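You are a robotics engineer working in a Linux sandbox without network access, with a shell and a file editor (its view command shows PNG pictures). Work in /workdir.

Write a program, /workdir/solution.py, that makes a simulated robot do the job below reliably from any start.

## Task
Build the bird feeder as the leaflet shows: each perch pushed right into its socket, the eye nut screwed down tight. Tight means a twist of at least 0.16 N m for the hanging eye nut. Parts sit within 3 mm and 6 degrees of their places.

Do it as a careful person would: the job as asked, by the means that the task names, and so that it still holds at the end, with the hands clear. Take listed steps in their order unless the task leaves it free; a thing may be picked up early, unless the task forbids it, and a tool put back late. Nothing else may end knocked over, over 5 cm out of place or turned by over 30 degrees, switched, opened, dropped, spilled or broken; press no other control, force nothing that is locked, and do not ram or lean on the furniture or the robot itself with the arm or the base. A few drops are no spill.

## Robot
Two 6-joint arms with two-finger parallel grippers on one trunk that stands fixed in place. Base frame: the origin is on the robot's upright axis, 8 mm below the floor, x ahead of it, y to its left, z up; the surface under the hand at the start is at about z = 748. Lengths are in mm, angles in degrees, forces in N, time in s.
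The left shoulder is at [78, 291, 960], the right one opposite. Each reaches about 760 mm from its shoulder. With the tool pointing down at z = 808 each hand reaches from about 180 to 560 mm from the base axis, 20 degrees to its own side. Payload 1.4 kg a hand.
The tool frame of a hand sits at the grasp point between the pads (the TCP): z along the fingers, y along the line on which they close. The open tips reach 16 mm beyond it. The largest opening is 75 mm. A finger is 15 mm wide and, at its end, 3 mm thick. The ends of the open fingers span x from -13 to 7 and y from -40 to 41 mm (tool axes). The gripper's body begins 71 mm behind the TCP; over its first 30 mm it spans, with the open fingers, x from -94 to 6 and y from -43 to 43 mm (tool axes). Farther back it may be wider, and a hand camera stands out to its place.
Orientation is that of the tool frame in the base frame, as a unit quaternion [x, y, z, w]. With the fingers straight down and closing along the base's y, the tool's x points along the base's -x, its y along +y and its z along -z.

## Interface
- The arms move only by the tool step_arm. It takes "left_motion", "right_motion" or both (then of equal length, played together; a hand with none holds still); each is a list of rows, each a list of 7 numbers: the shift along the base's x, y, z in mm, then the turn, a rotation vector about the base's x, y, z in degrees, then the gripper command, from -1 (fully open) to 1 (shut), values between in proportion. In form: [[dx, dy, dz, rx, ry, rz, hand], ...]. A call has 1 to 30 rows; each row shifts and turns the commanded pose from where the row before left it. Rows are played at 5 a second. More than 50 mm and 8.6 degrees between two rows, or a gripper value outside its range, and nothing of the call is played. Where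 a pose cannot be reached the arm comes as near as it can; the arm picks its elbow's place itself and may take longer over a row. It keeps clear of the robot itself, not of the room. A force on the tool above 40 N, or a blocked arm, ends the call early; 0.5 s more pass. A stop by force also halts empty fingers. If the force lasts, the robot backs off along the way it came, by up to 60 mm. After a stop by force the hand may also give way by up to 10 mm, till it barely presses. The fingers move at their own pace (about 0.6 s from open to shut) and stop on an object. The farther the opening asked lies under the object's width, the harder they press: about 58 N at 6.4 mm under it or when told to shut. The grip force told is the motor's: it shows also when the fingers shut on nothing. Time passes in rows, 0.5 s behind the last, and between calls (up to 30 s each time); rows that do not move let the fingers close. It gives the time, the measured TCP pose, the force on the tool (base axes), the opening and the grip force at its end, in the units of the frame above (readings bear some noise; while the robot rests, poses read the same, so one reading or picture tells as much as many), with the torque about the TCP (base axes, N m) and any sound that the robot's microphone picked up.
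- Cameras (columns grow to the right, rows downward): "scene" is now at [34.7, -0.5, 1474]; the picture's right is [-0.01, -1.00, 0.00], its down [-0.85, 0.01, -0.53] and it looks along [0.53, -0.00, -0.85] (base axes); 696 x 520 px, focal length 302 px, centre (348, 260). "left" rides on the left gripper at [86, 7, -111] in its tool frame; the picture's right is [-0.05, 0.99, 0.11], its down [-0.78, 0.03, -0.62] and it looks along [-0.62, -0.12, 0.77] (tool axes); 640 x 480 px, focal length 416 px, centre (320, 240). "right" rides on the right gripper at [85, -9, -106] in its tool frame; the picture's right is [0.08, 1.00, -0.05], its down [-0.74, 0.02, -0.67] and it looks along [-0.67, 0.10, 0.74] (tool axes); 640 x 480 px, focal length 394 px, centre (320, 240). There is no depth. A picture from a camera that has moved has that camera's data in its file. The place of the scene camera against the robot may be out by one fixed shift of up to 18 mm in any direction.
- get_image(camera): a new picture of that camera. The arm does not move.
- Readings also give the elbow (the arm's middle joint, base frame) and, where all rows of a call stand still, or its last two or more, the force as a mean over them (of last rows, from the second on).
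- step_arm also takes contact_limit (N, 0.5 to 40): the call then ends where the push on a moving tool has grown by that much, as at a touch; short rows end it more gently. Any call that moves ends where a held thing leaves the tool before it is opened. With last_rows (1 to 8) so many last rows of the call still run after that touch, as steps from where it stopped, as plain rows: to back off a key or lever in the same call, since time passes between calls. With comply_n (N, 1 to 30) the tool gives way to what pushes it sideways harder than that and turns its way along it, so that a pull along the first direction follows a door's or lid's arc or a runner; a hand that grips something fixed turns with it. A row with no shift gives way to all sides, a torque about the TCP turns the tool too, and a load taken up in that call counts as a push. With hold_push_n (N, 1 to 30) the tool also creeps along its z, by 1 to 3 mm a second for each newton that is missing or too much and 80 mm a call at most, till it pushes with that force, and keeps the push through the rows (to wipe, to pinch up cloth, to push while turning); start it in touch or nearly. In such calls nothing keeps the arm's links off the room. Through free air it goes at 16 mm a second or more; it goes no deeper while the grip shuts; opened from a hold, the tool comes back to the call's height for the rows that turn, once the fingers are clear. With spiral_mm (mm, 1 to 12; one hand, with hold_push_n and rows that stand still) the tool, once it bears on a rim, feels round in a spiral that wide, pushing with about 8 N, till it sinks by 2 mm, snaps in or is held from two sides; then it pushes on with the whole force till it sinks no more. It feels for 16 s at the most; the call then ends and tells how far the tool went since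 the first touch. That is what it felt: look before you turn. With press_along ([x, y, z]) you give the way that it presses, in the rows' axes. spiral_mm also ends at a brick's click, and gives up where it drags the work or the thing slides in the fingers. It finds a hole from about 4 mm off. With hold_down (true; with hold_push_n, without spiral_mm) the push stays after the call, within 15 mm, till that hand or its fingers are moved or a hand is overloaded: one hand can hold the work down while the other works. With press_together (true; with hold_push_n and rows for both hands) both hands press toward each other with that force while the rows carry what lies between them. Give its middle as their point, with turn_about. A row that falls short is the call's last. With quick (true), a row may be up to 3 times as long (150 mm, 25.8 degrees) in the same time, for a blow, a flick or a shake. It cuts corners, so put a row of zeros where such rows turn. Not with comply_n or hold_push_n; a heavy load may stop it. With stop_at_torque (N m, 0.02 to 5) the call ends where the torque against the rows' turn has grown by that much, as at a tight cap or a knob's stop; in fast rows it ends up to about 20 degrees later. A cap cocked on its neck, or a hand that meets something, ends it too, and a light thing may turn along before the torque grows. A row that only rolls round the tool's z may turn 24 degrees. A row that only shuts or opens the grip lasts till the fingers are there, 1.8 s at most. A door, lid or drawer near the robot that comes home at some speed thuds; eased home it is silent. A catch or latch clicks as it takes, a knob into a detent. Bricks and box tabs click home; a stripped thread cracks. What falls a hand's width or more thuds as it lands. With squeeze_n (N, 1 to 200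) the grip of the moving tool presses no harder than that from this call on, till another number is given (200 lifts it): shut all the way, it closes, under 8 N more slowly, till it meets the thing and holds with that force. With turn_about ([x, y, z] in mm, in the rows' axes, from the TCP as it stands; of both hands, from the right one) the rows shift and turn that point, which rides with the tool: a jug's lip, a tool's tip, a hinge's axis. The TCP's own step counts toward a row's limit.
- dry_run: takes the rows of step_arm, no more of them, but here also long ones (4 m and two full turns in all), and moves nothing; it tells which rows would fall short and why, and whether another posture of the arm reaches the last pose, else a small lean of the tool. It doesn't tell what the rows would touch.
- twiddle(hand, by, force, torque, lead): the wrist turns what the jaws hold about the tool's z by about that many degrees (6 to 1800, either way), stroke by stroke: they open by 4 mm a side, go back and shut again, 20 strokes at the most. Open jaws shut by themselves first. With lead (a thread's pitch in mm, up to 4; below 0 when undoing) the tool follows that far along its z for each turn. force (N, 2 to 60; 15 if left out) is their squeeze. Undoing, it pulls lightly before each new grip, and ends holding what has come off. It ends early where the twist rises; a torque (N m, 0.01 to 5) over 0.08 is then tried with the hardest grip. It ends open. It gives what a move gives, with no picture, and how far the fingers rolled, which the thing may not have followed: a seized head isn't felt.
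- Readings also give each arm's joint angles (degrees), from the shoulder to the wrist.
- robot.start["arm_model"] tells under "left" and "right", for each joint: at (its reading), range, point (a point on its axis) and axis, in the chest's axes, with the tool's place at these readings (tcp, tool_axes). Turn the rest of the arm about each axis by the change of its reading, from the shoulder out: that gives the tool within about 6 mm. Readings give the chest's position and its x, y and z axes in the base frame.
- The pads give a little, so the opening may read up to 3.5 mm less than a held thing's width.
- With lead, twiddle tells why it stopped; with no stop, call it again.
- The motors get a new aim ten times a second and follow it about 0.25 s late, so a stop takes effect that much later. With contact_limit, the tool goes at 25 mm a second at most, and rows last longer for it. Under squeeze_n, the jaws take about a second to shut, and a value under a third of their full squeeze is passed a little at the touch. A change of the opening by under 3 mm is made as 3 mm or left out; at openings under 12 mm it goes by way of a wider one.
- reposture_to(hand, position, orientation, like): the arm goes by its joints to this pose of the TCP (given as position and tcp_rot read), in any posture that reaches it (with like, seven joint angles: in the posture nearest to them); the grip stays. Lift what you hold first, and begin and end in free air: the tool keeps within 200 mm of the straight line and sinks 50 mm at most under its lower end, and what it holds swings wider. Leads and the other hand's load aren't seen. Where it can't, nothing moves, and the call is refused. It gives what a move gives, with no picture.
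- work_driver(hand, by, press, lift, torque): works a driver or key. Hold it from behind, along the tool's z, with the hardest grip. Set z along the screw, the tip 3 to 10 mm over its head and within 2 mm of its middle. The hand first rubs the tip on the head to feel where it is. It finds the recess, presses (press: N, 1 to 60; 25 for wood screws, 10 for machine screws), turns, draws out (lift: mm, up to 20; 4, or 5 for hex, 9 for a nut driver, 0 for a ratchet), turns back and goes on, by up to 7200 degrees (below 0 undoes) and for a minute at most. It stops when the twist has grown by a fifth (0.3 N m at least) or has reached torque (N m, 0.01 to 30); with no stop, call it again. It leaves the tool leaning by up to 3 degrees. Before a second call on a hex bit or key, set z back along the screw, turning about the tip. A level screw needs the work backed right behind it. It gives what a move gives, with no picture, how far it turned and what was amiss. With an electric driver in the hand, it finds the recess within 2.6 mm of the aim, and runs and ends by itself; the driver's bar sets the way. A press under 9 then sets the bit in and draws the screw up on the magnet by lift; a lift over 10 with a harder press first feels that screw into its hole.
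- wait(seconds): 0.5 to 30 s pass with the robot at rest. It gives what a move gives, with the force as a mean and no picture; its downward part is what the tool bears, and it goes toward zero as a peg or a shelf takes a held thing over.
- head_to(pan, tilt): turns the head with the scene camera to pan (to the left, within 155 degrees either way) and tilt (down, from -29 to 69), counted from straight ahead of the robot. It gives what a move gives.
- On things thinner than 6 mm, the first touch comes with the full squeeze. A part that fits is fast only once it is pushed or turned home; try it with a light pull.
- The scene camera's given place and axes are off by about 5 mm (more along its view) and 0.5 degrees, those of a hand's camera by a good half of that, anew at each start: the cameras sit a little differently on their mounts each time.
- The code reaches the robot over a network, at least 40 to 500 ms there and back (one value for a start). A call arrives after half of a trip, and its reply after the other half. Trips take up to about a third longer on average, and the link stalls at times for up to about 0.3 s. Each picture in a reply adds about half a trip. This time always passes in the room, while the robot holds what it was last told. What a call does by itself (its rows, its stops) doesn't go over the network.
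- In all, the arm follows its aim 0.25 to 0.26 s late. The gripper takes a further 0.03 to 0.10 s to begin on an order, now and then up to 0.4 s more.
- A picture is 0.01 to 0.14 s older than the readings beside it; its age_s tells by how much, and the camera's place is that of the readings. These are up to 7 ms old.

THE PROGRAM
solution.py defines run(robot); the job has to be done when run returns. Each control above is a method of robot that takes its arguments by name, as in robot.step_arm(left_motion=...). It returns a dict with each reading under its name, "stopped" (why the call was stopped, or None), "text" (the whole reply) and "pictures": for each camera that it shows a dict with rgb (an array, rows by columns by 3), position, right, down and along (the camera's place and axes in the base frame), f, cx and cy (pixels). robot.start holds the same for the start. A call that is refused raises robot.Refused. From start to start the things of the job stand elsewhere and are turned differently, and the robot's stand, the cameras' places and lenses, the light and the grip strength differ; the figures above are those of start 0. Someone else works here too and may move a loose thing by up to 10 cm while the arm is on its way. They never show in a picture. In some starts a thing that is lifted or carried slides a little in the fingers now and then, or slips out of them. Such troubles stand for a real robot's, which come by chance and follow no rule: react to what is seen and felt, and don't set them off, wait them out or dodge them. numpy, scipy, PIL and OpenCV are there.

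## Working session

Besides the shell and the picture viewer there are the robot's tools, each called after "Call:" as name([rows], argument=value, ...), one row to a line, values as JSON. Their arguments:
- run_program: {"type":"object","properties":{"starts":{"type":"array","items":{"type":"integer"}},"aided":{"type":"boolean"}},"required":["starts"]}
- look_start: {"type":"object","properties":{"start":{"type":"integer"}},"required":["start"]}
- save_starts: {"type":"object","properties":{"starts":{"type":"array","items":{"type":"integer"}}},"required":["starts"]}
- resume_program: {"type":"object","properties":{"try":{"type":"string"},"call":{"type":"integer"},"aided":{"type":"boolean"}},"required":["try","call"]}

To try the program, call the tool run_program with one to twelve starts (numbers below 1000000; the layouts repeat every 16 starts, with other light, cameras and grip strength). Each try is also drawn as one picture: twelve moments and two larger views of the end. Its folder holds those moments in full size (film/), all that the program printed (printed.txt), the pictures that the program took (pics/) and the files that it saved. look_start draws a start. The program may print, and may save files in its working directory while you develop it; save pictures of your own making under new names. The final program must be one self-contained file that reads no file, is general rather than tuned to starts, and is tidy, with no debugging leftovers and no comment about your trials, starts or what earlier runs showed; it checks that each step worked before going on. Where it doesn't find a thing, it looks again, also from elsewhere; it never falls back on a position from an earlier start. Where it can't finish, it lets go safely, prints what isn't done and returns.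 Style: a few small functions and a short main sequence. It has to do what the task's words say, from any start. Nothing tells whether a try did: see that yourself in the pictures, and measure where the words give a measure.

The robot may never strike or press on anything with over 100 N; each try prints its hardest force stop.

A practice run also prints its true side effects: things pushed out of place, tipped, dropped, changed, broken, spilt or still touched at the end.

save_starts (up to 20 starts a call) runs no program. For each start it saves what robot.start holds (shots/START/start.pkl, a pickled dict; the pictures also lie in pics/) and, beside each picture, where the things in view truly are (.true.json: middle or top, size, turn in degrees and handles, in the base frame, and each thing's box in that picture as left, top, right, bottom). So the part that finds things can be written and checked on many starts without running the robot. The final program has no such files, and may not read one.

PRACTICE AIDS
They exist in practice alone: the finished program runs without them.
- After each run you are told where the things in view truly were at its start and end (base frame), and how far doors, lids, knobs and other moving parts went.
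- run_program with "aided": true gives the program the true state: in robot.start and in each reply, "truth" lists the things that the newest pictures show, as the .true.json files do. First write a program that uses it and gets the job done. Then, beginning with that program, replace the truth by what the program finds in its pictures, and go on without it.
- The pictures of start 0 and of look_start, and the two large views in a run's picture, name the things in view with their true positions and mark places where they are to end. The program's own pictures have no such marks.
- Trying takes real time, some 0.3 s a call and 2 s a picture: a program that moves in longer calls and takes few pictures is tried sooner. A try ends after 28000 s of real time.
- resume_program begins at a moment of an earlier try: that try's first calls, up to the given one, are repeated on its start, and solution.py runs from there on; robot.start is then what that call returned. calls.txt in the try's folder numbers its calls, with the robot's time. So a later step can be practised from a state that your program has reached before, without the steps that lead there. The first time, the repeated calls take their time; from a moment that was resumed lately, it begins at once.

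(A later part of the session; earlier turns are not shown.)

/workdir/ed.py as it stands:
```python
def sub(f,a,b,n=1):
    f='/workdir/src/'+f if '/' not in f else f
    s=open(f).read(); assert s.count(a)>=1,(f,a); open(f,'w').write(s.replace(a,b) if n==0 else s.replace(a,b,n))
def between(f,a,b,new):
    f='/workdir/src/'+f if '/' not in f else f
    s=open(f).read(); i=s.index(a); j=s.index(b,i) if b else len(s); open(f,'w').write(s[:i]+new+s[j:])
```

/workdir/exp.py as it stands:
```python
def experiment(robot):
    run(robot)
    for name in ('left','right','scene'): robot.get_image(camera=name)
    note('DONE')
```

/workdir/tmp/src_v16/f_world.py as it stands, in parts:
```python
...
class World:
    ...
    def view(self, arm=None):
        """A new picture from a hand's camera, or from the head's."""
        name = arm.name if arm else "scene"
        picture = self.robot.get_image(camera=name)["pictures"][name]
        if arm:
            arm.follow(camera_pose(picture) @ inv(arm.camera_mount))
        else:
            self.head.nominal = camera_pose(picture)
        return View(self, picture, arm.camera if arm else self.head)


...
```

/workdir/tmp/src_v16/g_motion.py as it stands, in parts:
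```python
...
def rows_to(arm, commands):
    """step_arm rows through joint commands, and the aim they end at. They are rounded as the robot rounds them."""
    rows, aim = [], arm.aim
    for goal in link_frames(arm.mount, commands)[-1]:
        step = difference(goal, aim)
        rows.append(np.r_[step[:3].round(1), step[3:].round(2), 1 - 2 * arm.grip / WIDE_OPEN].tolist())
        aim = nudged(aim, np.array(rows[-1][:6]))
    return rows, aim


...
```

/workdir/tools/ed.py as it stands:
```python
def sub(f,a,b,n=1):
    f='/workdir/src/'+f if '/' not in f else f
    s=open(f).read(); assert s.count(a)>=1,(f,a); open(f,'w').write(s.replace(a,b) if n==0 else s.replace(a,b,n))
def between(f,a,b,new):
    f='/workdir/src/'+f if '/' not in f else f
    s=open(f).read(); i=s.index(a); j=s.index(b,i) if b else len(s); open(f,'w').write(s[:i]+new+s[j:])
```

Call:
run_program(starts=[212,213,214,215,216,217,218,219,220,221,222,223])

```text
start 212: the program ran to its end; ended at 1755 s after 754 calls; force stops 0; side effects: none; picture: runs/058_start212/film.png
truly, at the start (base frame, mm): feeder base middle [366.0, 108.0, 860.0], turned 155.0 degrees; seed cone middle [289.0, 362.0, 759.0], turned -154.0 degrees; port ring middle [401.0, 233.0, 770.0], turned 10.0 degrees; wooden perch middle [289.0, -93.0, 758.0], turned -91.0 degrees; wooden perch middle [327.0, -93.0, 758.0], turned 90.0 degrees; seed tube middle [410.0, 338.0, 766.0], turned -41.0 degrees; port ring middle [543.0, 164.0, 770.0], turned -8.0 degrees; wooden perch middle [366.0, -93.0, 758.0], turned 90.0 degrees; wooden perch middle [405.0, -93.0, 758.0], turned -90.0 degrees; seed tube middle [378.0, 466.0, 766.0], turned -98.0 degrees; tube lid middle [334.0, -221.0, 753.0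], turned -171.0 degrees; rain roof middle [551.0, -13.0, 759.0], turned 153.0 degrees; hanging eye nut middle [498.0, -200.0, 749.0], turned 50.0 degrees; perch rest middle [347.0, -93.0, 750.0], turned -90.0 degrees
truly, at the end (base frame, mm): feeder base middle [364.0, 115.0, 860.0], turned 148.0 degrees; seed cone middle [364.0, 116.0, 762.0], turned 30.0 degrees; port ring middle [364.0, 115.0, 774.0], turned -42.0 degrees; wooden perch middle [318.0, 156.0, 851.0], turned -41.0 degrees; wooden perch middle [409.0, 74.0, 851.0], turned 137.0 degrees; seed tube middle [364.0, 116.0, 819.0], turned -77.0 degrees; port ring middle [364.0, 116.0, 865.0], turned -42.0 degrees; wooden perch middle [410.0, 74.0, 760.0], turned 137.0 degrees; wooden perch middle [318.0, 156.0, 760.0], turned -41.0 degrees; seed tube middle [364.0, 115.0, 910.0], turned 114.0 degrees; tube lid middle [364.0, 115.0, 938.0], turned 174.0 degrees; rain roof middle [364.0, 115.0, 950.0], turned 167.0 degrees; hanging eye nut middle [364.0, 115.0, 988.0], turned 43.0 degrees
The feeder is built.

start 213: the program ran to its end; ended at 1783 s after 825 calls; force stops 0; side effects: none; picture: runs/058_start213/film.png
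truly, at the start (base frame, mm): feeder base middle [456.0, -102.0, 863.0], turned 160.0 degrees; seed cone middle [420.0, 133.0, 754.0], turned -34.0 degrees; port ring middle [641.0, 149.0, 766.0], turned -70.0 degrees; wooden perch middle [374.0, -235.0, 753.0], turned 83.0 degrees; wooden perch middle [408.0, -240.0, 753.0], turned -101.0 degrees; seed tube middle [577.0, 6.0, 762.0], turned 85.0 degrees; port ring middle [702.0, -70.0, 766.0], turned 54.0 degrees; wooden perch middle [442.0, -244.0, 753.0], turned 83.0 degrees; wooden perch middle [476.0, -249.0, 753.0], turned 86.0 degrees; seed tube middle [454.0, 275.0, 762.0], turned -53.0 degrees; tube lid middle [640.0, -408.0, 748.0], turned -140.0 degrees; rain roof middle [621.0, -209.0, 755.0], turned -7.0 degrees; hanging eye nut middle [508.0, -394.0, 744.0], turned -52.0 degrees; perch rest middle [425.0, -242.0, 744.0], turned -97.0 degrees
truly, at the end (base frame, mm): feeder base middle [454.0, -105.0, 863.0], turned 160.0 degrees; port ring middle [452.0, -104.0, 868.0], turned -121.0 degrees; wooden perch middle [488.0, -49.0, 756.0], turned 58.0 degrees; wooden perch middle [487.0, -48.0, 853.0], turned -122.0 degrees; seed tube middle [453.0, -105.0, 820.0], turned 126.0 degrees; port ring middle [454.0, -105.0, 771.0], turned 59.0 degrees; wooden perch middle [419.0, -161.0, 853.0], turned 60.0 degrees; wooden perch middle [420.0, -162.0, 756.0], turned 60.0 degrees; seed tube middle [453.0, -104.0, 917.0], turned -61.0 degrees; tube lid middle [453.0, -105.0, 947.0], turned -95.0 degrees; rain roof middle [454.0, -104.0, 960.0], turned -24.0 degrees; hanging eye nut middle [454.0, -105.0, 1001.0], turned -154.0 degrees
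The feeder is built.

start 214: the program ran to its end; ended at 1802 s after 786 calls; force stops 0; side effects: none; picture: runs/058_start214/film.png
truly, at the start (base frame, mm): feeder base middle [468.0, 106.0, 863.0], turned -19.0 degrees; seed cone middle [470.0, 240.0, 761.0], turned 110.0 degrees; port ring middle [494.0, 347.0, 772.0], turned -8.0 degrees; wooden perch middle [367.0, -160.0, 760.0], turned 83.0 degrees; wooden perch middle [406.0, -157.0, 760.0], turned 83.0 degrees; seed tube middle [371.0, 282.0, 768.0], turned 53.0 degrees; port ring middle [569.0, 298.0, 772.0], turned -104.0 degrees; wooden perch middle [442.0, -161.0, 760.0], turned -97.0 degrees; wooden perch middle [478.0, -165.0, 760.0], turned -97.0 degrees; seed tube middle [388.0, 447.0, 768.0], turned 16.0 degrees; tube lid middle [482.0, -275.0, 756.0], turned -40.0 degrees; rain roof middle [588.0, -110.0, 761.0], turned -44.0 degrees; hanging eye nut middle [706.0, -214.0, 752.0], turned -15.0 degrees; perch rest middle [424.0, -159.0, 752.0], turned -97.0 degrees
truly, at the end (base frame, mm): feeder base middle [468.0, 105.0, 863.0], turned -21.0 degrees; port ring middle [467.0, 106.0, 867.0], turned -81.0 degrees; wooden perch middle [459.0, 166.0, 763.0], turned 98.0 degrees; wooden perch middle [476.0, 45.0, 853.0], turned 98.0 degrees; seed tube middle [467.0, 105.0, 822.0], turned 39.0 degrees; port ring middle [468.0, 105.0, 777.0], turned -82.0 degrees; wooden perch middle [457.0, 166.0, 853.0], turned -80.0 degrees; wooden perch middle [477.0, 44.0, 763.0], turned -81.0 degrees; seed tube middle [468.0, 105.0, 912.0], turned -16.0 degrees; tube lid middle [468.0, 105.0, 941.0], turned -51.0 degrees; rain roof middle [468.0, 105.0, 953.0], turned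 -63.0 degrees; hanging eye nut middle [468.0, 105.0, 991.0], turned 127.0 degrees
The feeder is built.

start 215: the program ran to its end; ended at 1633 s after 800 calls; force stops 0; side effects: none; picture: runs/058_start215/film.png
truly, at the start (base frame, mm): feeder base middle [504.0, -155.0, 858.0], turned -117.0 degrees; seed cone middle [341.0, -185.0, 756.0], turned -103.0 degrees; port ring middle [480.0, 238.0, 768.0], turned -62.0 degrees; wooden perch middle [336.0, -286.0, 756.0], turned 77.0 degrees; wooden perch middle [369.0, -294.0, 756.0], turned 77.0 degrees; seed tube middle [692.0, -189.0, 764.0], turned 159.0 degrees; port ring middle [686.0, 80.0, 768.0], turned 63.0 degrees; wooden perch middle [402.0, -301.0, 756.0], turned 74.0 degrees; wooden perch middle [435.0, -309.0, 756.0], turned 77.0 degrees; seed tube middle [487.0, 59.0, 764.0], turned 119.0 degrees; tube lid middle [536.0, -495.0, 751.0], turned 65.0 degrees; rain roof middle [583.0, -313.0, 757.0], turned 179.0 degrees; hanging eye nut middle [380.0, -392.0, 747.0], turned 102.0 degrees; perch rest middle [385.0, -298.0, 748.0], turned -103.0 degrees
truly, at the end (base frame, mm): feeder base middle [507.0, -153.0, 858.0], turned -124.0 degrees; port ring middle [505.0, -153.0, 862.0], turned -117.0 degrees; wooden perch middle [535.0, -98.0, 758.0], turned 62.0 degrees; wooden perch middle [533.0, -98.0, 848.0], turned 63.0 degrees; seed tube middle [506.0, -152.0, 817.0], turned 171.0 degrees; port ring middle [506.0, -152.0, 772.0], turned 62.0 degrees; wooden perch middle [478.0, -208.0, 848.0], turned 65.0 degrees; wooden perch middle [477.0, -207.0, 758.0], turned 61.0 degrees; seed tube middle [506.0, -153.0, 907.0], turned 101.0 degrees; tube lid middle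 [506.0, -153.0, 936.0], turned 117.0 degrees; rain roof middle [506.0, -153.0, 948.0], turned 144.0 degrees; hanging eye nut middle [507.0, -153.0, 986.0], turned 114.0 degrees
The feeder is built.

start 216: the program ran to its end; ended at 1921 s after 793 calls; force stops 0; side effects: none; picture: runs/058_start216/film.png
truly, at the start (base frame, mm): feeder base middle [534.0, -105.0, 878.0], turned -14.0 degrees; seed cone middle [387.0, 74.0, 767.0], turned -107.0 degrees; port ring middle [477.0, 95.0, 779.0], turned -38.0 degrees; wooden perch middle [327.0, -226.0, 765.0], turned 76.0 degrees; wooden perch middle [360.0, -235.0, 765.0], turned 76.0 degrees; seed tube middle [725.0, 28.0, 775.0], turned 140.0 degrees; port ring middle [523.0, 262.0, 779.0], turned 159.0 degrees; wooden perch middle [393.0, -243.0, 765.0], turned -107.0 degrees; wooden perch middle [426.0, -251.0, 765.0], turned 76.0 degrees; seed tube middle [477.0, 389.0, 775.0], turned -90.0 degrees; tube lid middle [321.0, -405.0, 761.0], turned -110.0 degrees; rain roof middle [562.0, -343.0, 767.0], turned -88.0 degrees; hanging eye nut middle [432.0, -337.0, 757.0], turned 95.0 degrees; perch rest middle [376.0, -239.0, 756.0], turned -104.0 degrees
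truly, at the end (base frame, mm): feeder base middle [535.0, -103.0, 878.0], turned -17.0 degrees; port ring middle [534.0, -102.0, 784.0], turned -106.0 degrees; wooden perch middle [552.0, -38.0, 769.0], turned 74.0 degrees; wooden perch middle [515.0, -168.0, 867.0], turned 74.0 degrees; seed tube middle [533.0, -103.0, 833.0], turned 119.0 degrees; port ring middle [533.0, -103.0, 883.0], turned 75.0 degrees; wooden perch middle [551.0, -39.0, 867.0], turned -106.0 degrees; wooden perch middle [515.0, -168.0, 769.0], turned 75.0 degrees; seed tube middle [534.0, -103.0, 932.0], turned 167.0 degrees; tube lid middle [534.0, -103.0, 963.0], turned -22.0 degrees; rain roof middle [534.0, -102.0, 976.0], turned -85.0 degrees; hanging eye nut middle [535.0, -103.0, 1018.0], turned -123.0 degrees
The feeder is built.

start 217: the program ran to its end; ended at 1811 s after 908 calls; force stops 0; side effects: none; picture: runs/058_start217/film.png
truly, at the start (base frame, mm): feeder base middle [607.0, -66.0, 869.0], turned 177.0 degrees; seed cone middle [458.0, 197.0, 764.0], turned 119.0 degrees; port ring middle [586.0, 106.0, 776.0], turned 92.0 degrees; wooden perch middle [357.0, -230.0, 762.0], turned -94.0 degrees; wooden perch middle [394.0, -232.0, 762.0], turned -94.0 degrees; seed tube middle [425.0, 69.0, 772.0], turned 18.0 degrees; port ring middle [651.0, 257.0, 776.0], turned -111.0 degrees; wooden perch middle [431.0, -235.0, 762.0], turned -91.0 degrees; wooden perch middle [469.0, -237.0, 762.0], turned -94.0 degrees; seed tube middle [493.0, 344.0, 772.0], turned 63.0 degrees; tube lid middle [439.0, -128.0, 759.0], turned 166.0 degrees; rain roof middle [583.0, -257.0, 765.0], turned -98.0 degrees; hanging eye nut middle [461.0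, -367.0, 755.0], turned -15.0 degrees; perch rest middle [413.0, -233.0, 754.0], turned -94.0 degrees
truly, at the end (base frame, mm): feeder base middle [611.0, -46.0, 869.0], turned 159.0 degrees; port ring middle [611.0, -46.0, 781.0], turned -110.0 degrees; wooden perch middle [633.0, 13.0, 766.0], turned -111.0 degrees; wooden perch middle [631.0, 12.0, 859.0], turned -109.0 degrees; seed tube middle [610.0, -46.0, 827.0], turned 31.0 degrees; port ring middle [610.0, -47.0, 873.0], turned -110.0 degrees; wooden perch middle [589.0, -106.0, 859.0], turned -109.0 degrees; wooden perch middle [588.0, -105.0, 766.0], turned -111.0 degrees; seed tube middle [610.0, -47.0, 920.0], turned -106.0 degrees; tube lid middle [611.0, -46.0, 949.0], turned -168.0 degrees; rain roof middle [611.0, -46.0, 961.0], turned -120.0 degrees; hanging eye nut middle [611.0, -46.0, 1001.0], turned 132.0 degrees
The feeder is built.

start 218: the program ran to its end; ended at 1543 s after 785 calls; force stops 0; side effects: none; picture: runs/058_start218/film.png
truly, at the start (base frame, mm): feeder base middle [495.0, 115.0, 867.0], turned 114.0 degrees; seed cone middle [356.0, 462.0, 766.0], turned -29.0 degrees; port ring middle [686.0, 51.0, 777.0], turned 51.0 degrees; wooden perch middle [403.0, -45.0, 764.0], turned -73.0 degrees; wooden perch middle [437.0, -36.0, 764.0], turned 105.0 degrees; seed tube middle [612.0, 316.0, 773.0], turned -169.0 degrees; port ring middle [429.0, 323.0, 777.0], turned 169.0 degrees; wooden perch middle [471.0, -27.0, 764.0], turned -71.0 degrees; wooden perch middle [504.0, -18.0, 764.0], turned 105.0 degrees; seed tube middle [486.0, 415.0, 773.0], turned -74.0 degrees; tube lid middle [414.0, -273.0, 761.0], turned 38.0 degrees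; rain roof middle [691.0, -199.0, 766.0], turned -82.0 degrees; hanging eye nut middle [684.0, -336.0, 757.0], turned -176.0 degrees; perch rest middle [454.0, -31.0, 756.0], turned -75.0 degrees
truly, at the end (base frame, mm): feeder base middle [493.0, 117.0, 867.0], turned 110.0 degrees; port ring middle [492.0, 117.0, 782.0], turned 113.0 degrees; wooden perch middle [517.0, 61.0, 768.0], turned -66.0 degrees; wooden perch middle [466.0, 173.0, 858.0], turned 113.0 degrees; seed tube middle [491.0, 117.0, 827.0], turned -159.0 degrees; port ring middle [491.0, 118.0, 871.0], turned 114.0 degrees; wooden perch middle [516.0, 62.0, 858.0], turned 115.0 degrees; wooden perch middle [467.0, 173.0, 768.0], turned 115.0 degrees; seed tube middle [492.0, 117.0, 916.0], turned -176.0 degrees; tube lid middle [492.0, 117.0, 945.0], turned 78.0 degrees; rain roof middle [492.0, 117.0, 956.0], turned -54.0 degrees; hanging eye nut middle [493.0, 117.0, 995.0], turned 124.0 degrees
The feeder is built.

start 219: the program ran to its end; ended at 1599 s after 767 calls; force stops 0; side effects: none; picture: runs/058_start219/film.png
truly, at the start (base frame, mm): feeder base middle [592.0, 35.0, 853.0], turned -116.0 degrees; seed cone middle [345.0, -221.0, 748.0], turned 104.0 degrees; port ring middle [468.0, 162.0, 759.0], turned -27.0 degrees; wooden perch middle [366.0, -126.0, 747.0], turned 101.0 degrees; wooden perch middle [400.0, -120.0, 747.0], turned 101.0 degrees; seed tube middle [401.0, 297.0, 755.0], turned -80.0 degrees; port ring middle [509.0, 245.0, 759.0], turned -24.0 degrees; wooden perch middle [434.0, -113.0, 747.0], turned 101.0 degrees; wooden perch middle [468.0, -106.0, 747.0], turned -79.0 degrees; seed tube middle [439.0, 425.0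, 755.0], turned -137.0 degrees; tube lid middle [682.0, 179.0, 743.0], turned -58.0 degrees; rain roof middle [605.0, -208.0, 749.0], turned -137.0 degrees; hanging eye nut middle [439.0, -309.0, 739.0], turned -7.0 degrees; perch rest middle [417.0, -116.0, 739.0], turned -79.0 degrees
truly, at the end (base frame, mm): feeder base middle [592.0, 38.0, 853.0], turned -125.0 degrees; port ring middle [591.0, 38.0, 764.0], turned -87.0 degrees; wooden perch middle [588.0, 101.0, 750.0], turned 93.0 degrees; wooden perch middle [595.0, -26.0, 750.0], turned 94.0 degrees; seed tube middle [591.0, 38.0, 811.0], turned -112.0 degrees; port ring middle [591.0, 39.0, 857.0], turned -86.0 degrees; wooden perch middle [594.0, -25.0, 843.0], turned -88.0 degrees; wooden perch middle [588.0, 102.0, 843.0], turned -87.0 degrees; seed tube middle [592.0, 38.0, 904.0], turned -147.0 degrees; tube lid middle [592.0, 38.0, 934.0], turned -47.0 degrees; rain roof middle [592.0, 38.0, 945.0], turned -160.0 degrees; hanging eye nut middle [592.0, 38.0, 985.0], turned 8.0 degrees
The feeder is built.

start 220: the program ran to its end; ended at 1745 s after 790 calls; force stops 0; side effects: none; picture: runs/058_start220/film.png
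truly, at the start (base frame, mm): feeder base middle [472.0, -67.0, 874.0], turned -117.0 degrees; seed cone middle [639.0, 38.0, 764.0], turned -149.0 degrees; port ring middle [626.0, 244.0, 776.0], turned -101.0 degrees; wooden perch middle [432.0, -201.0, 761.0], turned -86.0 degrees; wooden perch middle [466.0, -199.0, 761.0], turned 94.0 degrees; seed tube middle [637.0, 409.0, 771.0], turned 160.0 degrees; port ring middle [467.0, 163.0, 776.0], turned 177.0 degrees; wooden perch middle [499.0, -196.0, 761.0], turned 94.0 degrees; wooden perch middle [533.0, -194.0, 761.0], turned -86.0 degrees; seed tube middle [512.0, 351.0, 771.0], turned -175.0 degrees; tube lid middle [653.0, -122.0, 758.0], turned -39.0 degrees; rain roof middle [757.0, -324.0, 764.0], turned -11.0 degrees; hanging eye nut middle [546.0, -346.0, 754.0], turned -6.0 degrees; perch rest middle [483.0, -198.0, 752.0], turned -86.0 degrees
truly, at the end (base frame, mm): feeder base middle [477.0, -64.0, 874.0], turned -125.0 degrees; port ring middle [476.0, -62.0, 879.0], turned -137.0 degrees; wooden perch middle [525.0, -19.0, 766.0], turned -136.0 degrees; wooden perch middle [525.0, -17.0, 863.0], turned -137.0 degrees; seed tube middle [476.0, -63.0, 928.0], turned 109.0 degrees; port ring middle [477.0, -64.0, 781.0], turned -137.0 degrees; wooden perch middle [426.0, -108.0, 863.0], turned 43.0 degrees; wooden perch middle [427.0, -110.0, 766.0], turned -137.0 degrees; seed tube middle [476.0, -63.0, 830.0], turned 65.0 degrees; tube lid middle [477.0, -64.0, 959.0], turned -51.0 degrees; rain roof middle [476.0, -64.0, 971.0], turned 42.0 degrees; hanging eye nut middle [477.0, -64.0, 1013.0], turned -61.0 degrees
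The feeder is built.

start 221: the program ran to its end; ended at 1429 s after 737 calls; force stops 0; side effects: none; picture: runs/058_start221/film.png
truly, at the start (base frame, mm): feeder base middle [470.0, 15.0, 878.0], turned 103.0 degrees; seed cone middle [560.0, 193.0, 768.0], turned 27.0 degrees; port ring middle [372.0, 245.0, 780.0], turned -33.0 degrees; wooden perch middle [247.0, -182.0, 765.0], turned 93.0 degrees; wooden perch middle [284.0, -180.0, 765.0], turned 93.0 degrees; seed tube middle [482.0, 410.0, 776.0], turned 68.0 degrees; port ring middle [572.0, 351.0, 780.0], turned -26.0 degrees; wooden perch middle [322.0, -178.0, 765.0], turned -87.0 degrees; wooden perch middle [359.0, -152.0, 765.0], turned 83.0 degrees; seed tube middle [316.0, 134.0, 776.0], turned 29.0 degrees; tube lid middle [308.0, -381.0, 762.0], turned -28.0 degrees; rain roof middle [492.0, -190.0, 768.0], turned 112.0 degrees; hanging eye nut middle [437.0, -358.0, 758.0], turned 177.0 degrees; perch rest middle [303.0, -179.0, 757.0], turned -87.0 degrees
truly, at the end (base frame, mm): feeder base middle [472.0, 18.0, 878.0], turned 100.0 degrees; port ring middle [472.0, 18.0, 785.0], turned -113.0 degrees; wooden perch middle [497.0, 81.0, 868.0], turned 67.0 degrees; wooden perch middle [444.0, -43.0, 868.0], turned 66.0 degrees; seed tube middle [471.0, 18.0, 932.0], turned -36.0 degrees; port ring middle [470.0, 19.0, 883.0], turned -113.0 degrees; wooden perch middle [498.0, 80.0, 770.0], turned -113.0 degrees; wooden perch middle [447.0, -43.0, 770.0], turned 68.0 degrees; seed tube middle [471.0, 19.0, 834.0], turned -23.0 degrees; tube lid middle [472.0, 18.0, 963.0], turned 9.0 degrees; rain roof middle [472.0, 18.0, 976.0], turned 89.0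 degrees; hanging eye nut middle [472.0, 18.0, 1017.0], turned 46.0 degrees
The feeder is built.

start 222: the program ran to its end; ended at 1373 s after 690 calls; force stops 0; side effects: none; picture: runs/058_start222/film.png
truly, at the start (base frame, mm): feeder base middle [490.0, 263.0, 867.0], turned -67.0 degrees; seed cone middle [475.0, -114.0, 762.0], turned 105.0 degrees; port ring middle [292.0, 247.0, 773.0], turned -77.0 degrees; wooden perch middle [314.0, -20.0, 761.0], turned -71.0 degrees; wooden perch middle [348.0, -8.0, 761.0], turned -71.0 degrees; seed tube middle [370.0, 437.0, 769.0], turned 140.0 degrees; port ring middle [461.0, 500.0, 773.0], turned -22.0 degrees; wooden perch middle [382.0, 3.0, 761.0], turned -71.0 degrees; wooden perch middle [415.0, 15.0, 761.0], turned -70.0 degrees; seed tube middle [297.0, 604.0, 769.0], turned -28.0 degrees; tube lid middle [262.0, 469.0, 756.0], turned 97.0 degrees; rain roof middle [556.0, 93.0, 762.0], turned 3.0 degrees; hanging eye nut middle [583.0, -87.0, 752.0], turned 167.0 degrees; perch rest middle [365.0, -3.0, 752.0], turned -71.0 degrees
truly, at the end (base frame, mm): feeder base middle [492.0, 269.0, 867.0], turned -77.0 degrees; port ring middle [492.0, 270.0, 778.0], turned -92.0 degrees; wooden perch middle [490.0, 206.0, 764.0], turned -91.0 degrees; wooden perch middle [489.0, 206.0, 857.0], turned -92.0 degrees; seed tube middle [491.0, 270.0, 825.0], turned 93.0 degrees; port ring middle [491.0, 269.0, 872.0], turned -91.0 degrees; wooden perch middle [494.0, 333.0, 764.0], turned -92.0 degrees; wooden perch middle [493.0, 333.0, 857.0], turned -93.0 degrees; seed tube middle [491.0, 269.0, 918.0], turned -69.0 degrees; tube lid middle [491.0, 269.0, 948.0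], turned -24.0 degrees; rain roof middle [491.0, 269.0, 960.0], turned -30.0 degrees; hanging eye nut middle [492.0, 269.0, 1000.0], turned -122.0 degrees
The feeder is built.

start 223: the program ran to its end; ended at 1591 s after 718 calls; force stops 0; side effects: none; picture: runs/058_start223/film.png
truly, at the start (base frame, mm): feeder base middle [578.0, 270.0, 875.0], turned 103.0 degrees; seed cone middle [288.0, 269.0, 763.0], turned -51.0 degrees; port ring middle [420.0, 440.0, 775.0], turned 159.0 degrees; wooden perch middle [387.0, 16.0, 762.0], turned 130.0 degrees; wooden perch middle [415.0, 39.0, 762.0], turned 132.0 degrees; seed tube middle [265.0, 435.0, 771.0], turned 163.0 degrees; port ring middle [459.0, 575.0, 775.0], turned 44.0 degrees; wooden perch middle [442.0, 62.0, 762.0], turned 130.0 degrees; wooden perch middle [469.0, 85.0, 762.0], turned 134.0 degrees; seed tube middle [417.0, 234.0, 771.0], turned -5.0 degrees; tube lid middle [271.0, 569.0, 758.0], turned 4.0 degrees; rain roof middle [471.0, -133.0, 764.0], turned 51.0 degrees; hanging eye nut middle [578.0, 49.0, 753.0], turned 168.0 degrees; perch rest middle [428.0, 51.0, 753.0], turned -50.0 degrees; leaflet middle [745.0, 468.0, 882.0], turned -78.0 degrees
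truly, at the end (base frame, mm): feeder base middle [538.0, 179.0, 875.0], turned 104.0 degrees; port ring middle [538.0, 178.0, 781.0], turned 86.0 degrees; wooden perch middle [533.0, 111.0, 765.0], turned -95.0 degrees; wooden perch middle [543.0, 245.0, 864.0], turned 85.0 degrees; seed tube middle [538.0, 178.0, 929.0], turned 54.0 degrees; port ring middle [538.0, 178.0, 879.0], turned -94.0 degrees; wooden perch middle [542.0, 245.0, 765.0], turned 86.0 degrees; wooden perch middle [534.0, 111.0, 864.0], turned -93.0 degrees; seed tube middle [537.0, 178.0, 830.0], turned -14.0 degrees; tube lid middle [539.0, 179.0, 960.0], turned -107.0 degrees; rain roof middle [539.0, 178.0, 973.0], turned -6.0 degrees; hanging eye nut middle [538.0, 179.0, 1015.0], turned -139.0 degrees
The feeder is built.
```

```bash
cd /workdir && cat > tmp/check58.py <<'EOF'
import numpy as np
# base xy, base z - rest z, lower ring (x,y,yaw), its perches, upper ring, its perches, nut z - roof z
D={212:((364,115),110,(364,115,-42),[(410,74,137),(318,156,-41)],(364,116,-42),[(318,156,-41),(409,74,137)],38),
213:((454,-105),119,(454,-105,59),[(488,-49,58),(420,-162,60)],(452,-104,-121),[(487,-48,-122),(419,-161,60)],41),
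214:((468,105),111,(468,105,-82),[(459,166,98),(477,44,-81)],(467,106,-81),[(476,45,98),(457,166,-80)],38),
215:((507,-153),110,(506,-152,62),[(535,-98,62),(477,-207,61)],(505,-153,-117),[(533,-98,63),(478,-208,65)],38),
216:((535,-103),122,(534,-102,-106),[(552,-38,74),(515,-168,75)],(533,-103,75),[(515,-168,74),(551,-39,-106)],42),
217:((611,-46),115,(611,-46,-110),[(633,13,-111),(588,-105,-111)],(610,-47,-110),[(631,12,-109),(589,-106,-109)],40),
218:((493,117),111,(492,117,113),[(517,61,-66),(467,173,115)],(491,118,114),[(466,173,113),(516,62,115)],39),
219:((592,38),114,(591,38,-87),[(588,101,93),(595,-26,94)],(591,39,-86),[(594,-25,-88),(588,102,-87)],40),
220:((477,-64),122,(477,-64,-137),[(525,-19,-136),(427,-110,-137)],(476,-62,-137),[(525,-17,-137),(426,-108,43)],42),
221:((472,18),121,(472,18,-113),[(498,80,-113),(447,-43,68)],(470,19,-113),[(497,81,67),(444,-43,66)],41),
222:((492,269),115,(492,270,-92),[(490,206,-91),(494,333,-92)],(491,269,-91),[(489,206,-92),(493,333,-93)],40),
223:((538,179),122,(538,178,86),[(533,111,-95),(542,245,86)],(538,178,-94),[(543,245,85),(534,111,-93)],42)}
wr=lambda a:(a+90)%180-90
for k,(b,h,r1,p1,r2,p2,n) in D.items():
    s=h/116
    sh=[np.hypot(p[0]-r[0],p[1]-r[1])-63.2*s for r,ps in((r1,p1),(r2,p2)) for p in ps]
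    print(k,'perch short max %.1f'%max(sh),'yaw spread',max(abs(wr(p[2]-r1[2])) for p in p1+p2+[r2]),'ring off %.1f'%max(np.hypot(r[0]-b[0],r[1]-b[1]) for r in(r1,r2)),'nut gap %.1f'%(n-39.8*s))
EOF
python tmp/check58.py; export OMP_NUM_THREADS=1 PYTHONPATH=$PYTHONPATH:/workdir:/workdir/tools; cat src/k_nut.py | sed -n '/^def screw_down/,$p'; grep -nE "open\(|note\(|trace|pickle|truth|start [0-9]|#.*(trial|earlier)" solution.py | head; cmp solution.py runs/058_start223/solution.py && echo same
```

```text
212 perch short max 1.7 yaw spread 1 ring off 1.0 nut gap 0.3
213 perch short max 1.5 yaw spread 1 ring off 2.2 nut gap 0.2
214 perch short max 1.2 yaw spread 2 ring off 1.4 nut gap -0.1
215 perch short max 2.2 yaw spread 3 ring off 2.0 nut gap 0.3
216 perch short max 2.2 yaw spread 1 ring off 2.0 nut gap 0.1
217 perch short max 0.7 yaw spread 1 ring off 1.4 nut gap 0.5
218 perch short max 0.9 yaw spread 2 ring off 2.2 nut gap 0.9
219 perch short max 2.0 yaw spread 1 ring off 1.4 nut gap 0.9
220 perch short max 1.5 yaw spread 1 ring off 2.2 nut gap 0.1
221 perch short max 1.7 yaw spread 1 ring off 2.2 nut gap -0.5
222 perch short max 1.4 yaw spread 1 ring off 1.0 nut gap 0.5
223 perch short max 0.7 yaw spread 1 ring off 1.0 nut gap 0.1
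def screw_down(world):
    """Runs the nut down in light strokes and tightens it in firm ones."""
    foot = origin(world.stack[-1].pose())
    score, arm, first = plan_strokes(world, foot)
    if score <= 0:
        raise Trouble("the nut is out of reach")
    arm.grip, twists = EYE_OPENING, []
    tools = on_eye(foot, first - STROKE * np.array([0.3, 0, 1, 0.5]))
    attend(world, arm, foot, [*backed(tools, 70), *tools])
    nut_gap(world)
    glide(world, arm, on_eye(origin(world.stack[-1].pose()), first - 0.3 * STROKE), 8)
    for _ in range(20):
        if nut_gap(world) < 1.3:
            break
        stroke(world, arm, first, None)
    for _ in range(9):
        stroke(world, arm, first, twists)
        if nut_gap(world) < 1.6 and twists and is_tight(twists):
            with suppress(Trouble):
                glide(world, arm, backed(arm.pose(), 70))
            return
    raise Trouble("the nut does not get tight")

same
```

View /workdir/runs/058_start217/film.png

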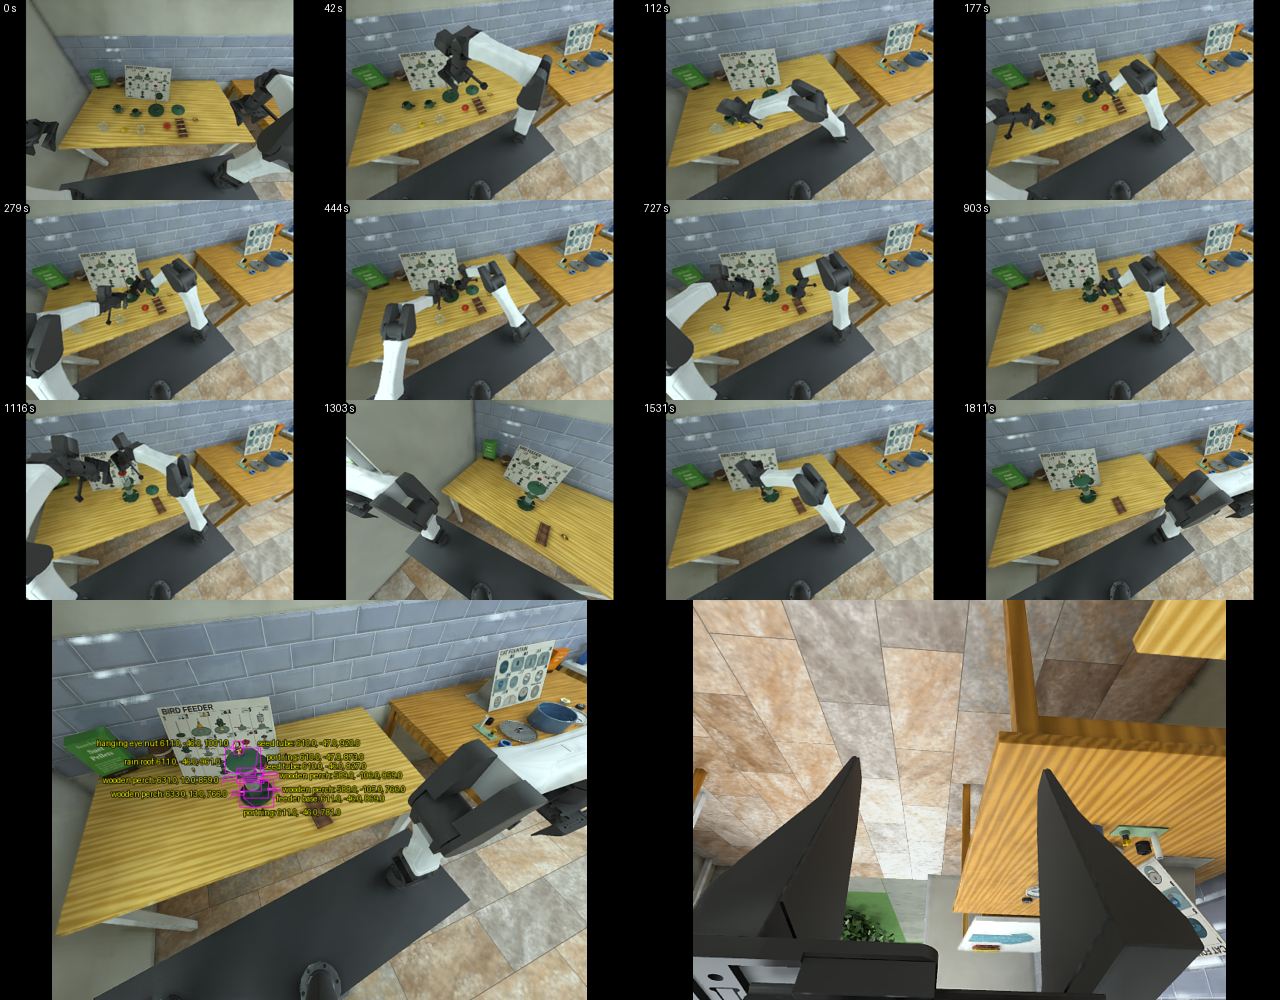

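```bash
cd /workdir && for s in $(seq 212 223); do echo -n "$s: surveys at calls "; grep "head_to" runs/058_start$s/calls.txt | awk 'NR%3==1{print $1}' | tr '\n' ' '; echo -n " repostures: "; grep reposture runs/058_start$s/calls.txt | awk '{print $1}' | tr '\n' ' '; echo; done
```

```text
212: surveys at calls 3 39  repostures: 660 661 
213: surveys at calls 3 374 518  repostures: 511 512 
214: surveys at calls 3 128 493  repostures: 715 716 725 726 
215: surveys at calls 3  repostures: 643 644 680 681 731 732 758 759 
216: surveys at calls 3  repostures: 640 641 650 651 660 661 678 679 697 698 759 760 
217: surveys at calls 3 638  repostures: 631 632 723 724 751 752 779 780 789 790 807 808 
218: surveys at calls 3  repostures: 634 635 662 663 718 719 729 730 
219: surveys at calls 3  repostures: 603 604 612 613 630 631 639 640 656 657 674 675 699 700 711 712 
220: surveys at calls 3 91  repostures: 83 84 667 668 677 678 687 688 705 706 746 747 757 758 
221: surveys at calls 3 440  repostures: 585 586 
222: surveys at calls 3  repostures: 623 624 641 642 650 651 
223: surveys at calls 3  repostures: 619 620 644 645 653 654 663 664 
```

```bash
cd /workdir && cat > tmp/rec.py <<'EOF'
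import glob,cv2,numpy as np,os
rows=[]
for s in (212,213,214,217,220,221):
    fs=sorted(glob.glob(f'runs/058_start{s}/pics/*.png')); sc=[i for i,f in enumerate(fs) if 'scene' in f][4::3]
    for i in sc:
        r=[]
        for f in fs[i-3:i+1]:
            im=cv2.imread(f)
            if 'scene' in f: im=im[120:390,170:530]
            im=cv2.resize(im,(300,225),interpolation=cv2.INTER_AREA); cv2.putText(im,f'{s} '+os.path.basename(f)[:-4],(3,14),0,0.5,(0,255,255),1); r.append(im)
        rows.append(np.hstack(r))
cv2.imwrite('tmp/m.png',np.vstack(rows[:4])); cv2.imwrite('tmp/m1.png',np.vstack(rows[4:]))
EOF
python tmp/rec.py; for a in "213 500 518" "217 620 638" "220 72 91" "214 112 128" "214 478 493"; do set -- $a; echo $1: $(sed -n "$2,$3p" runs/058_start$1/calls.txt | cut -d' ' -f2,4 | sed 's/step_arm/s/; s/get_image/IMG/' | tr '\n' ';'); done
```

```text
213: 1092.0 s;1094.1 s;1094.3 IMG;1094.7 IMG;1099.2 s;1099.5 IMG;1104.2 s;1104.5 IMG;1108.3 s;1110.5 s;1112.4 s;1113.4 reposture_to;1114.3 reposture_to;1116.0 s;1117.5 s;1119.7 s;1125.6 s;1131.2 s;1132.8 head_to;
217: 1260.0 s;1261.9 s;1262.0 IMG;1262.1 IMG;1268.9 s;1269.0 IMG;1273.4 s;1273.5 IMG;1277.1 s;1279.9 s;1282.0 s;1282.7 reposture_to;1283.5 reposture_to;1285.1 s;1286.2 s;1288.2 s;1293.8 s;1298.6 s;1300.0 head_to;
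220: 157.2 IMG;162.6 s;167.8 s;168.1 IMG;173.5 s;177.0 s;177.2 IMG;181.2 s;184.7 s;186.8 s;188.5 s;189.4 reposture_to;190.3 reposture_to;192.1 s;193.3 s;195.4 s;196.6 s;203.3 s;205.5 s;207.0 head_to;
214: 253.7 s;254.1 IMG;262.3 s;262.6 IMG;266.8 s;270.5 s;274.2 s;277.9 s;281.6 s;283.0 s;284.2 s;286.5 s;288.5 s;295.4 s;296.6 s;302.5 s;304.2 head_to;
214: 1110.0 IMG;1112.5 s;1114.0 s;1115.5 s;1116.9 s;1119.2 s;1119.5 IMG;1120.0 IMG;1123.8 s;1124.1 IMG;1129.7 s;1131.5 s;1136.8 s;1143.8 s;1144.8 s;1146.5 head_to;
```

View /workdir/tmp/m.png

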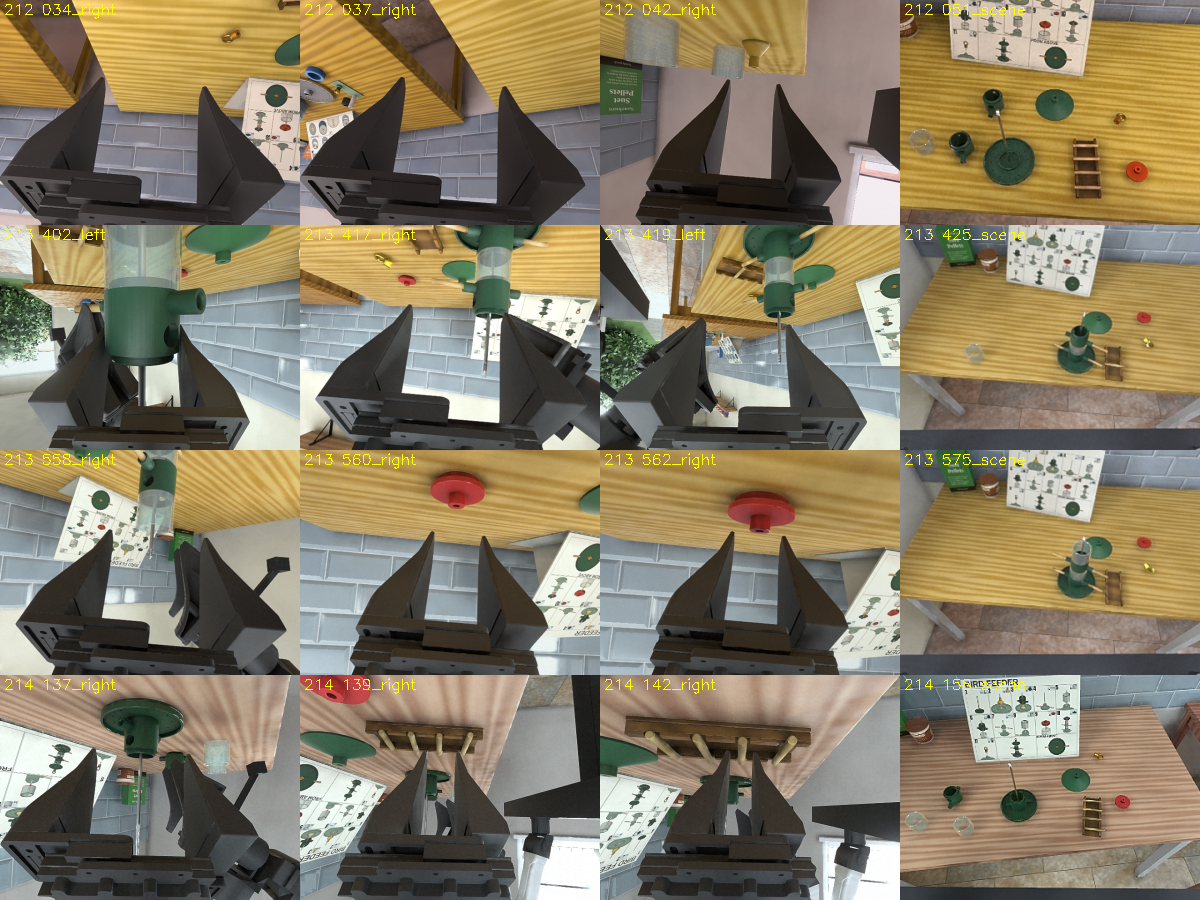

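View /workdir/tmp/m1.png

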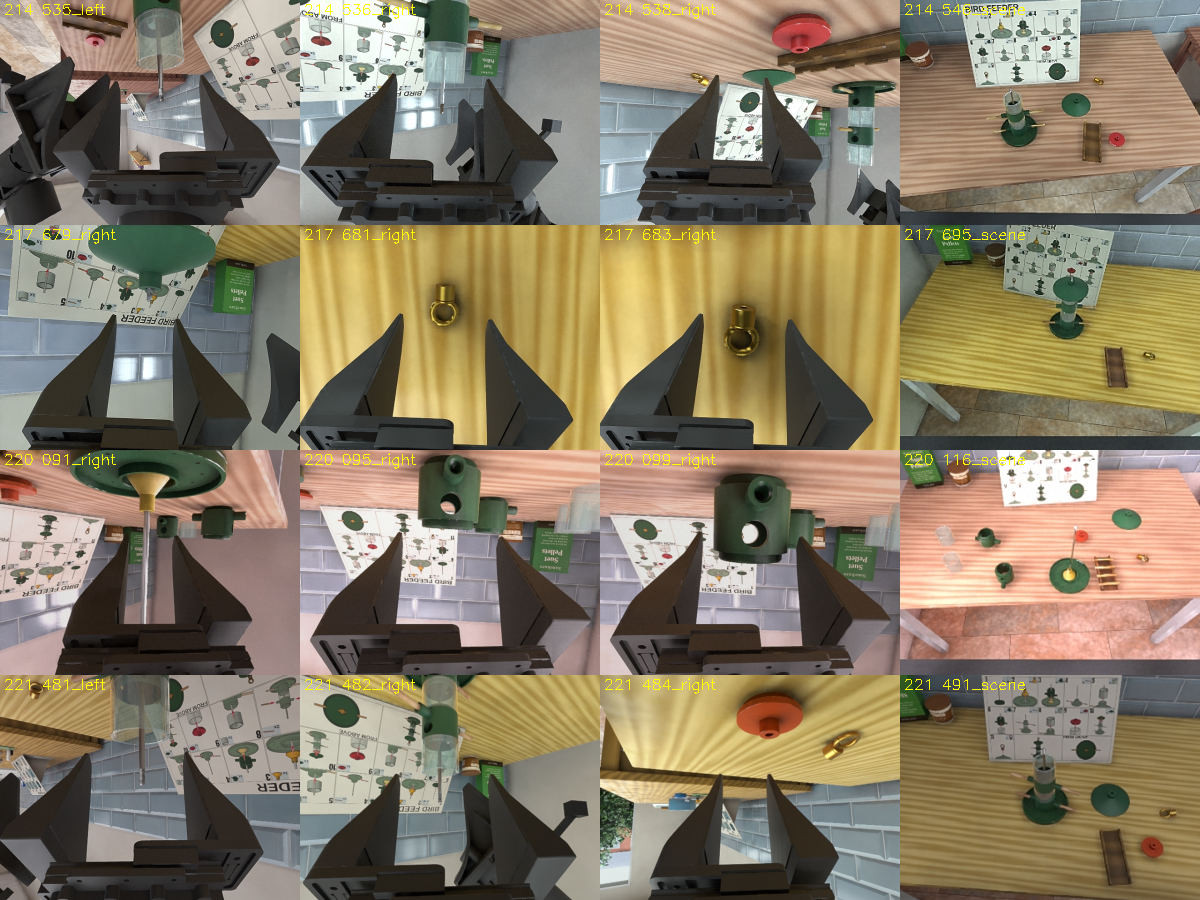

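```bash
cd /workdir && mv ed.py exp.py tmp/ && rm -rf __pycache__ && cmp solution.py runs/058_start212/solution.py && python -B -c "import solution; print(callable(solution.run))" && ls
```

```text
True
pics
runs
shots
solution.py
src
start0
tmp
tools
```

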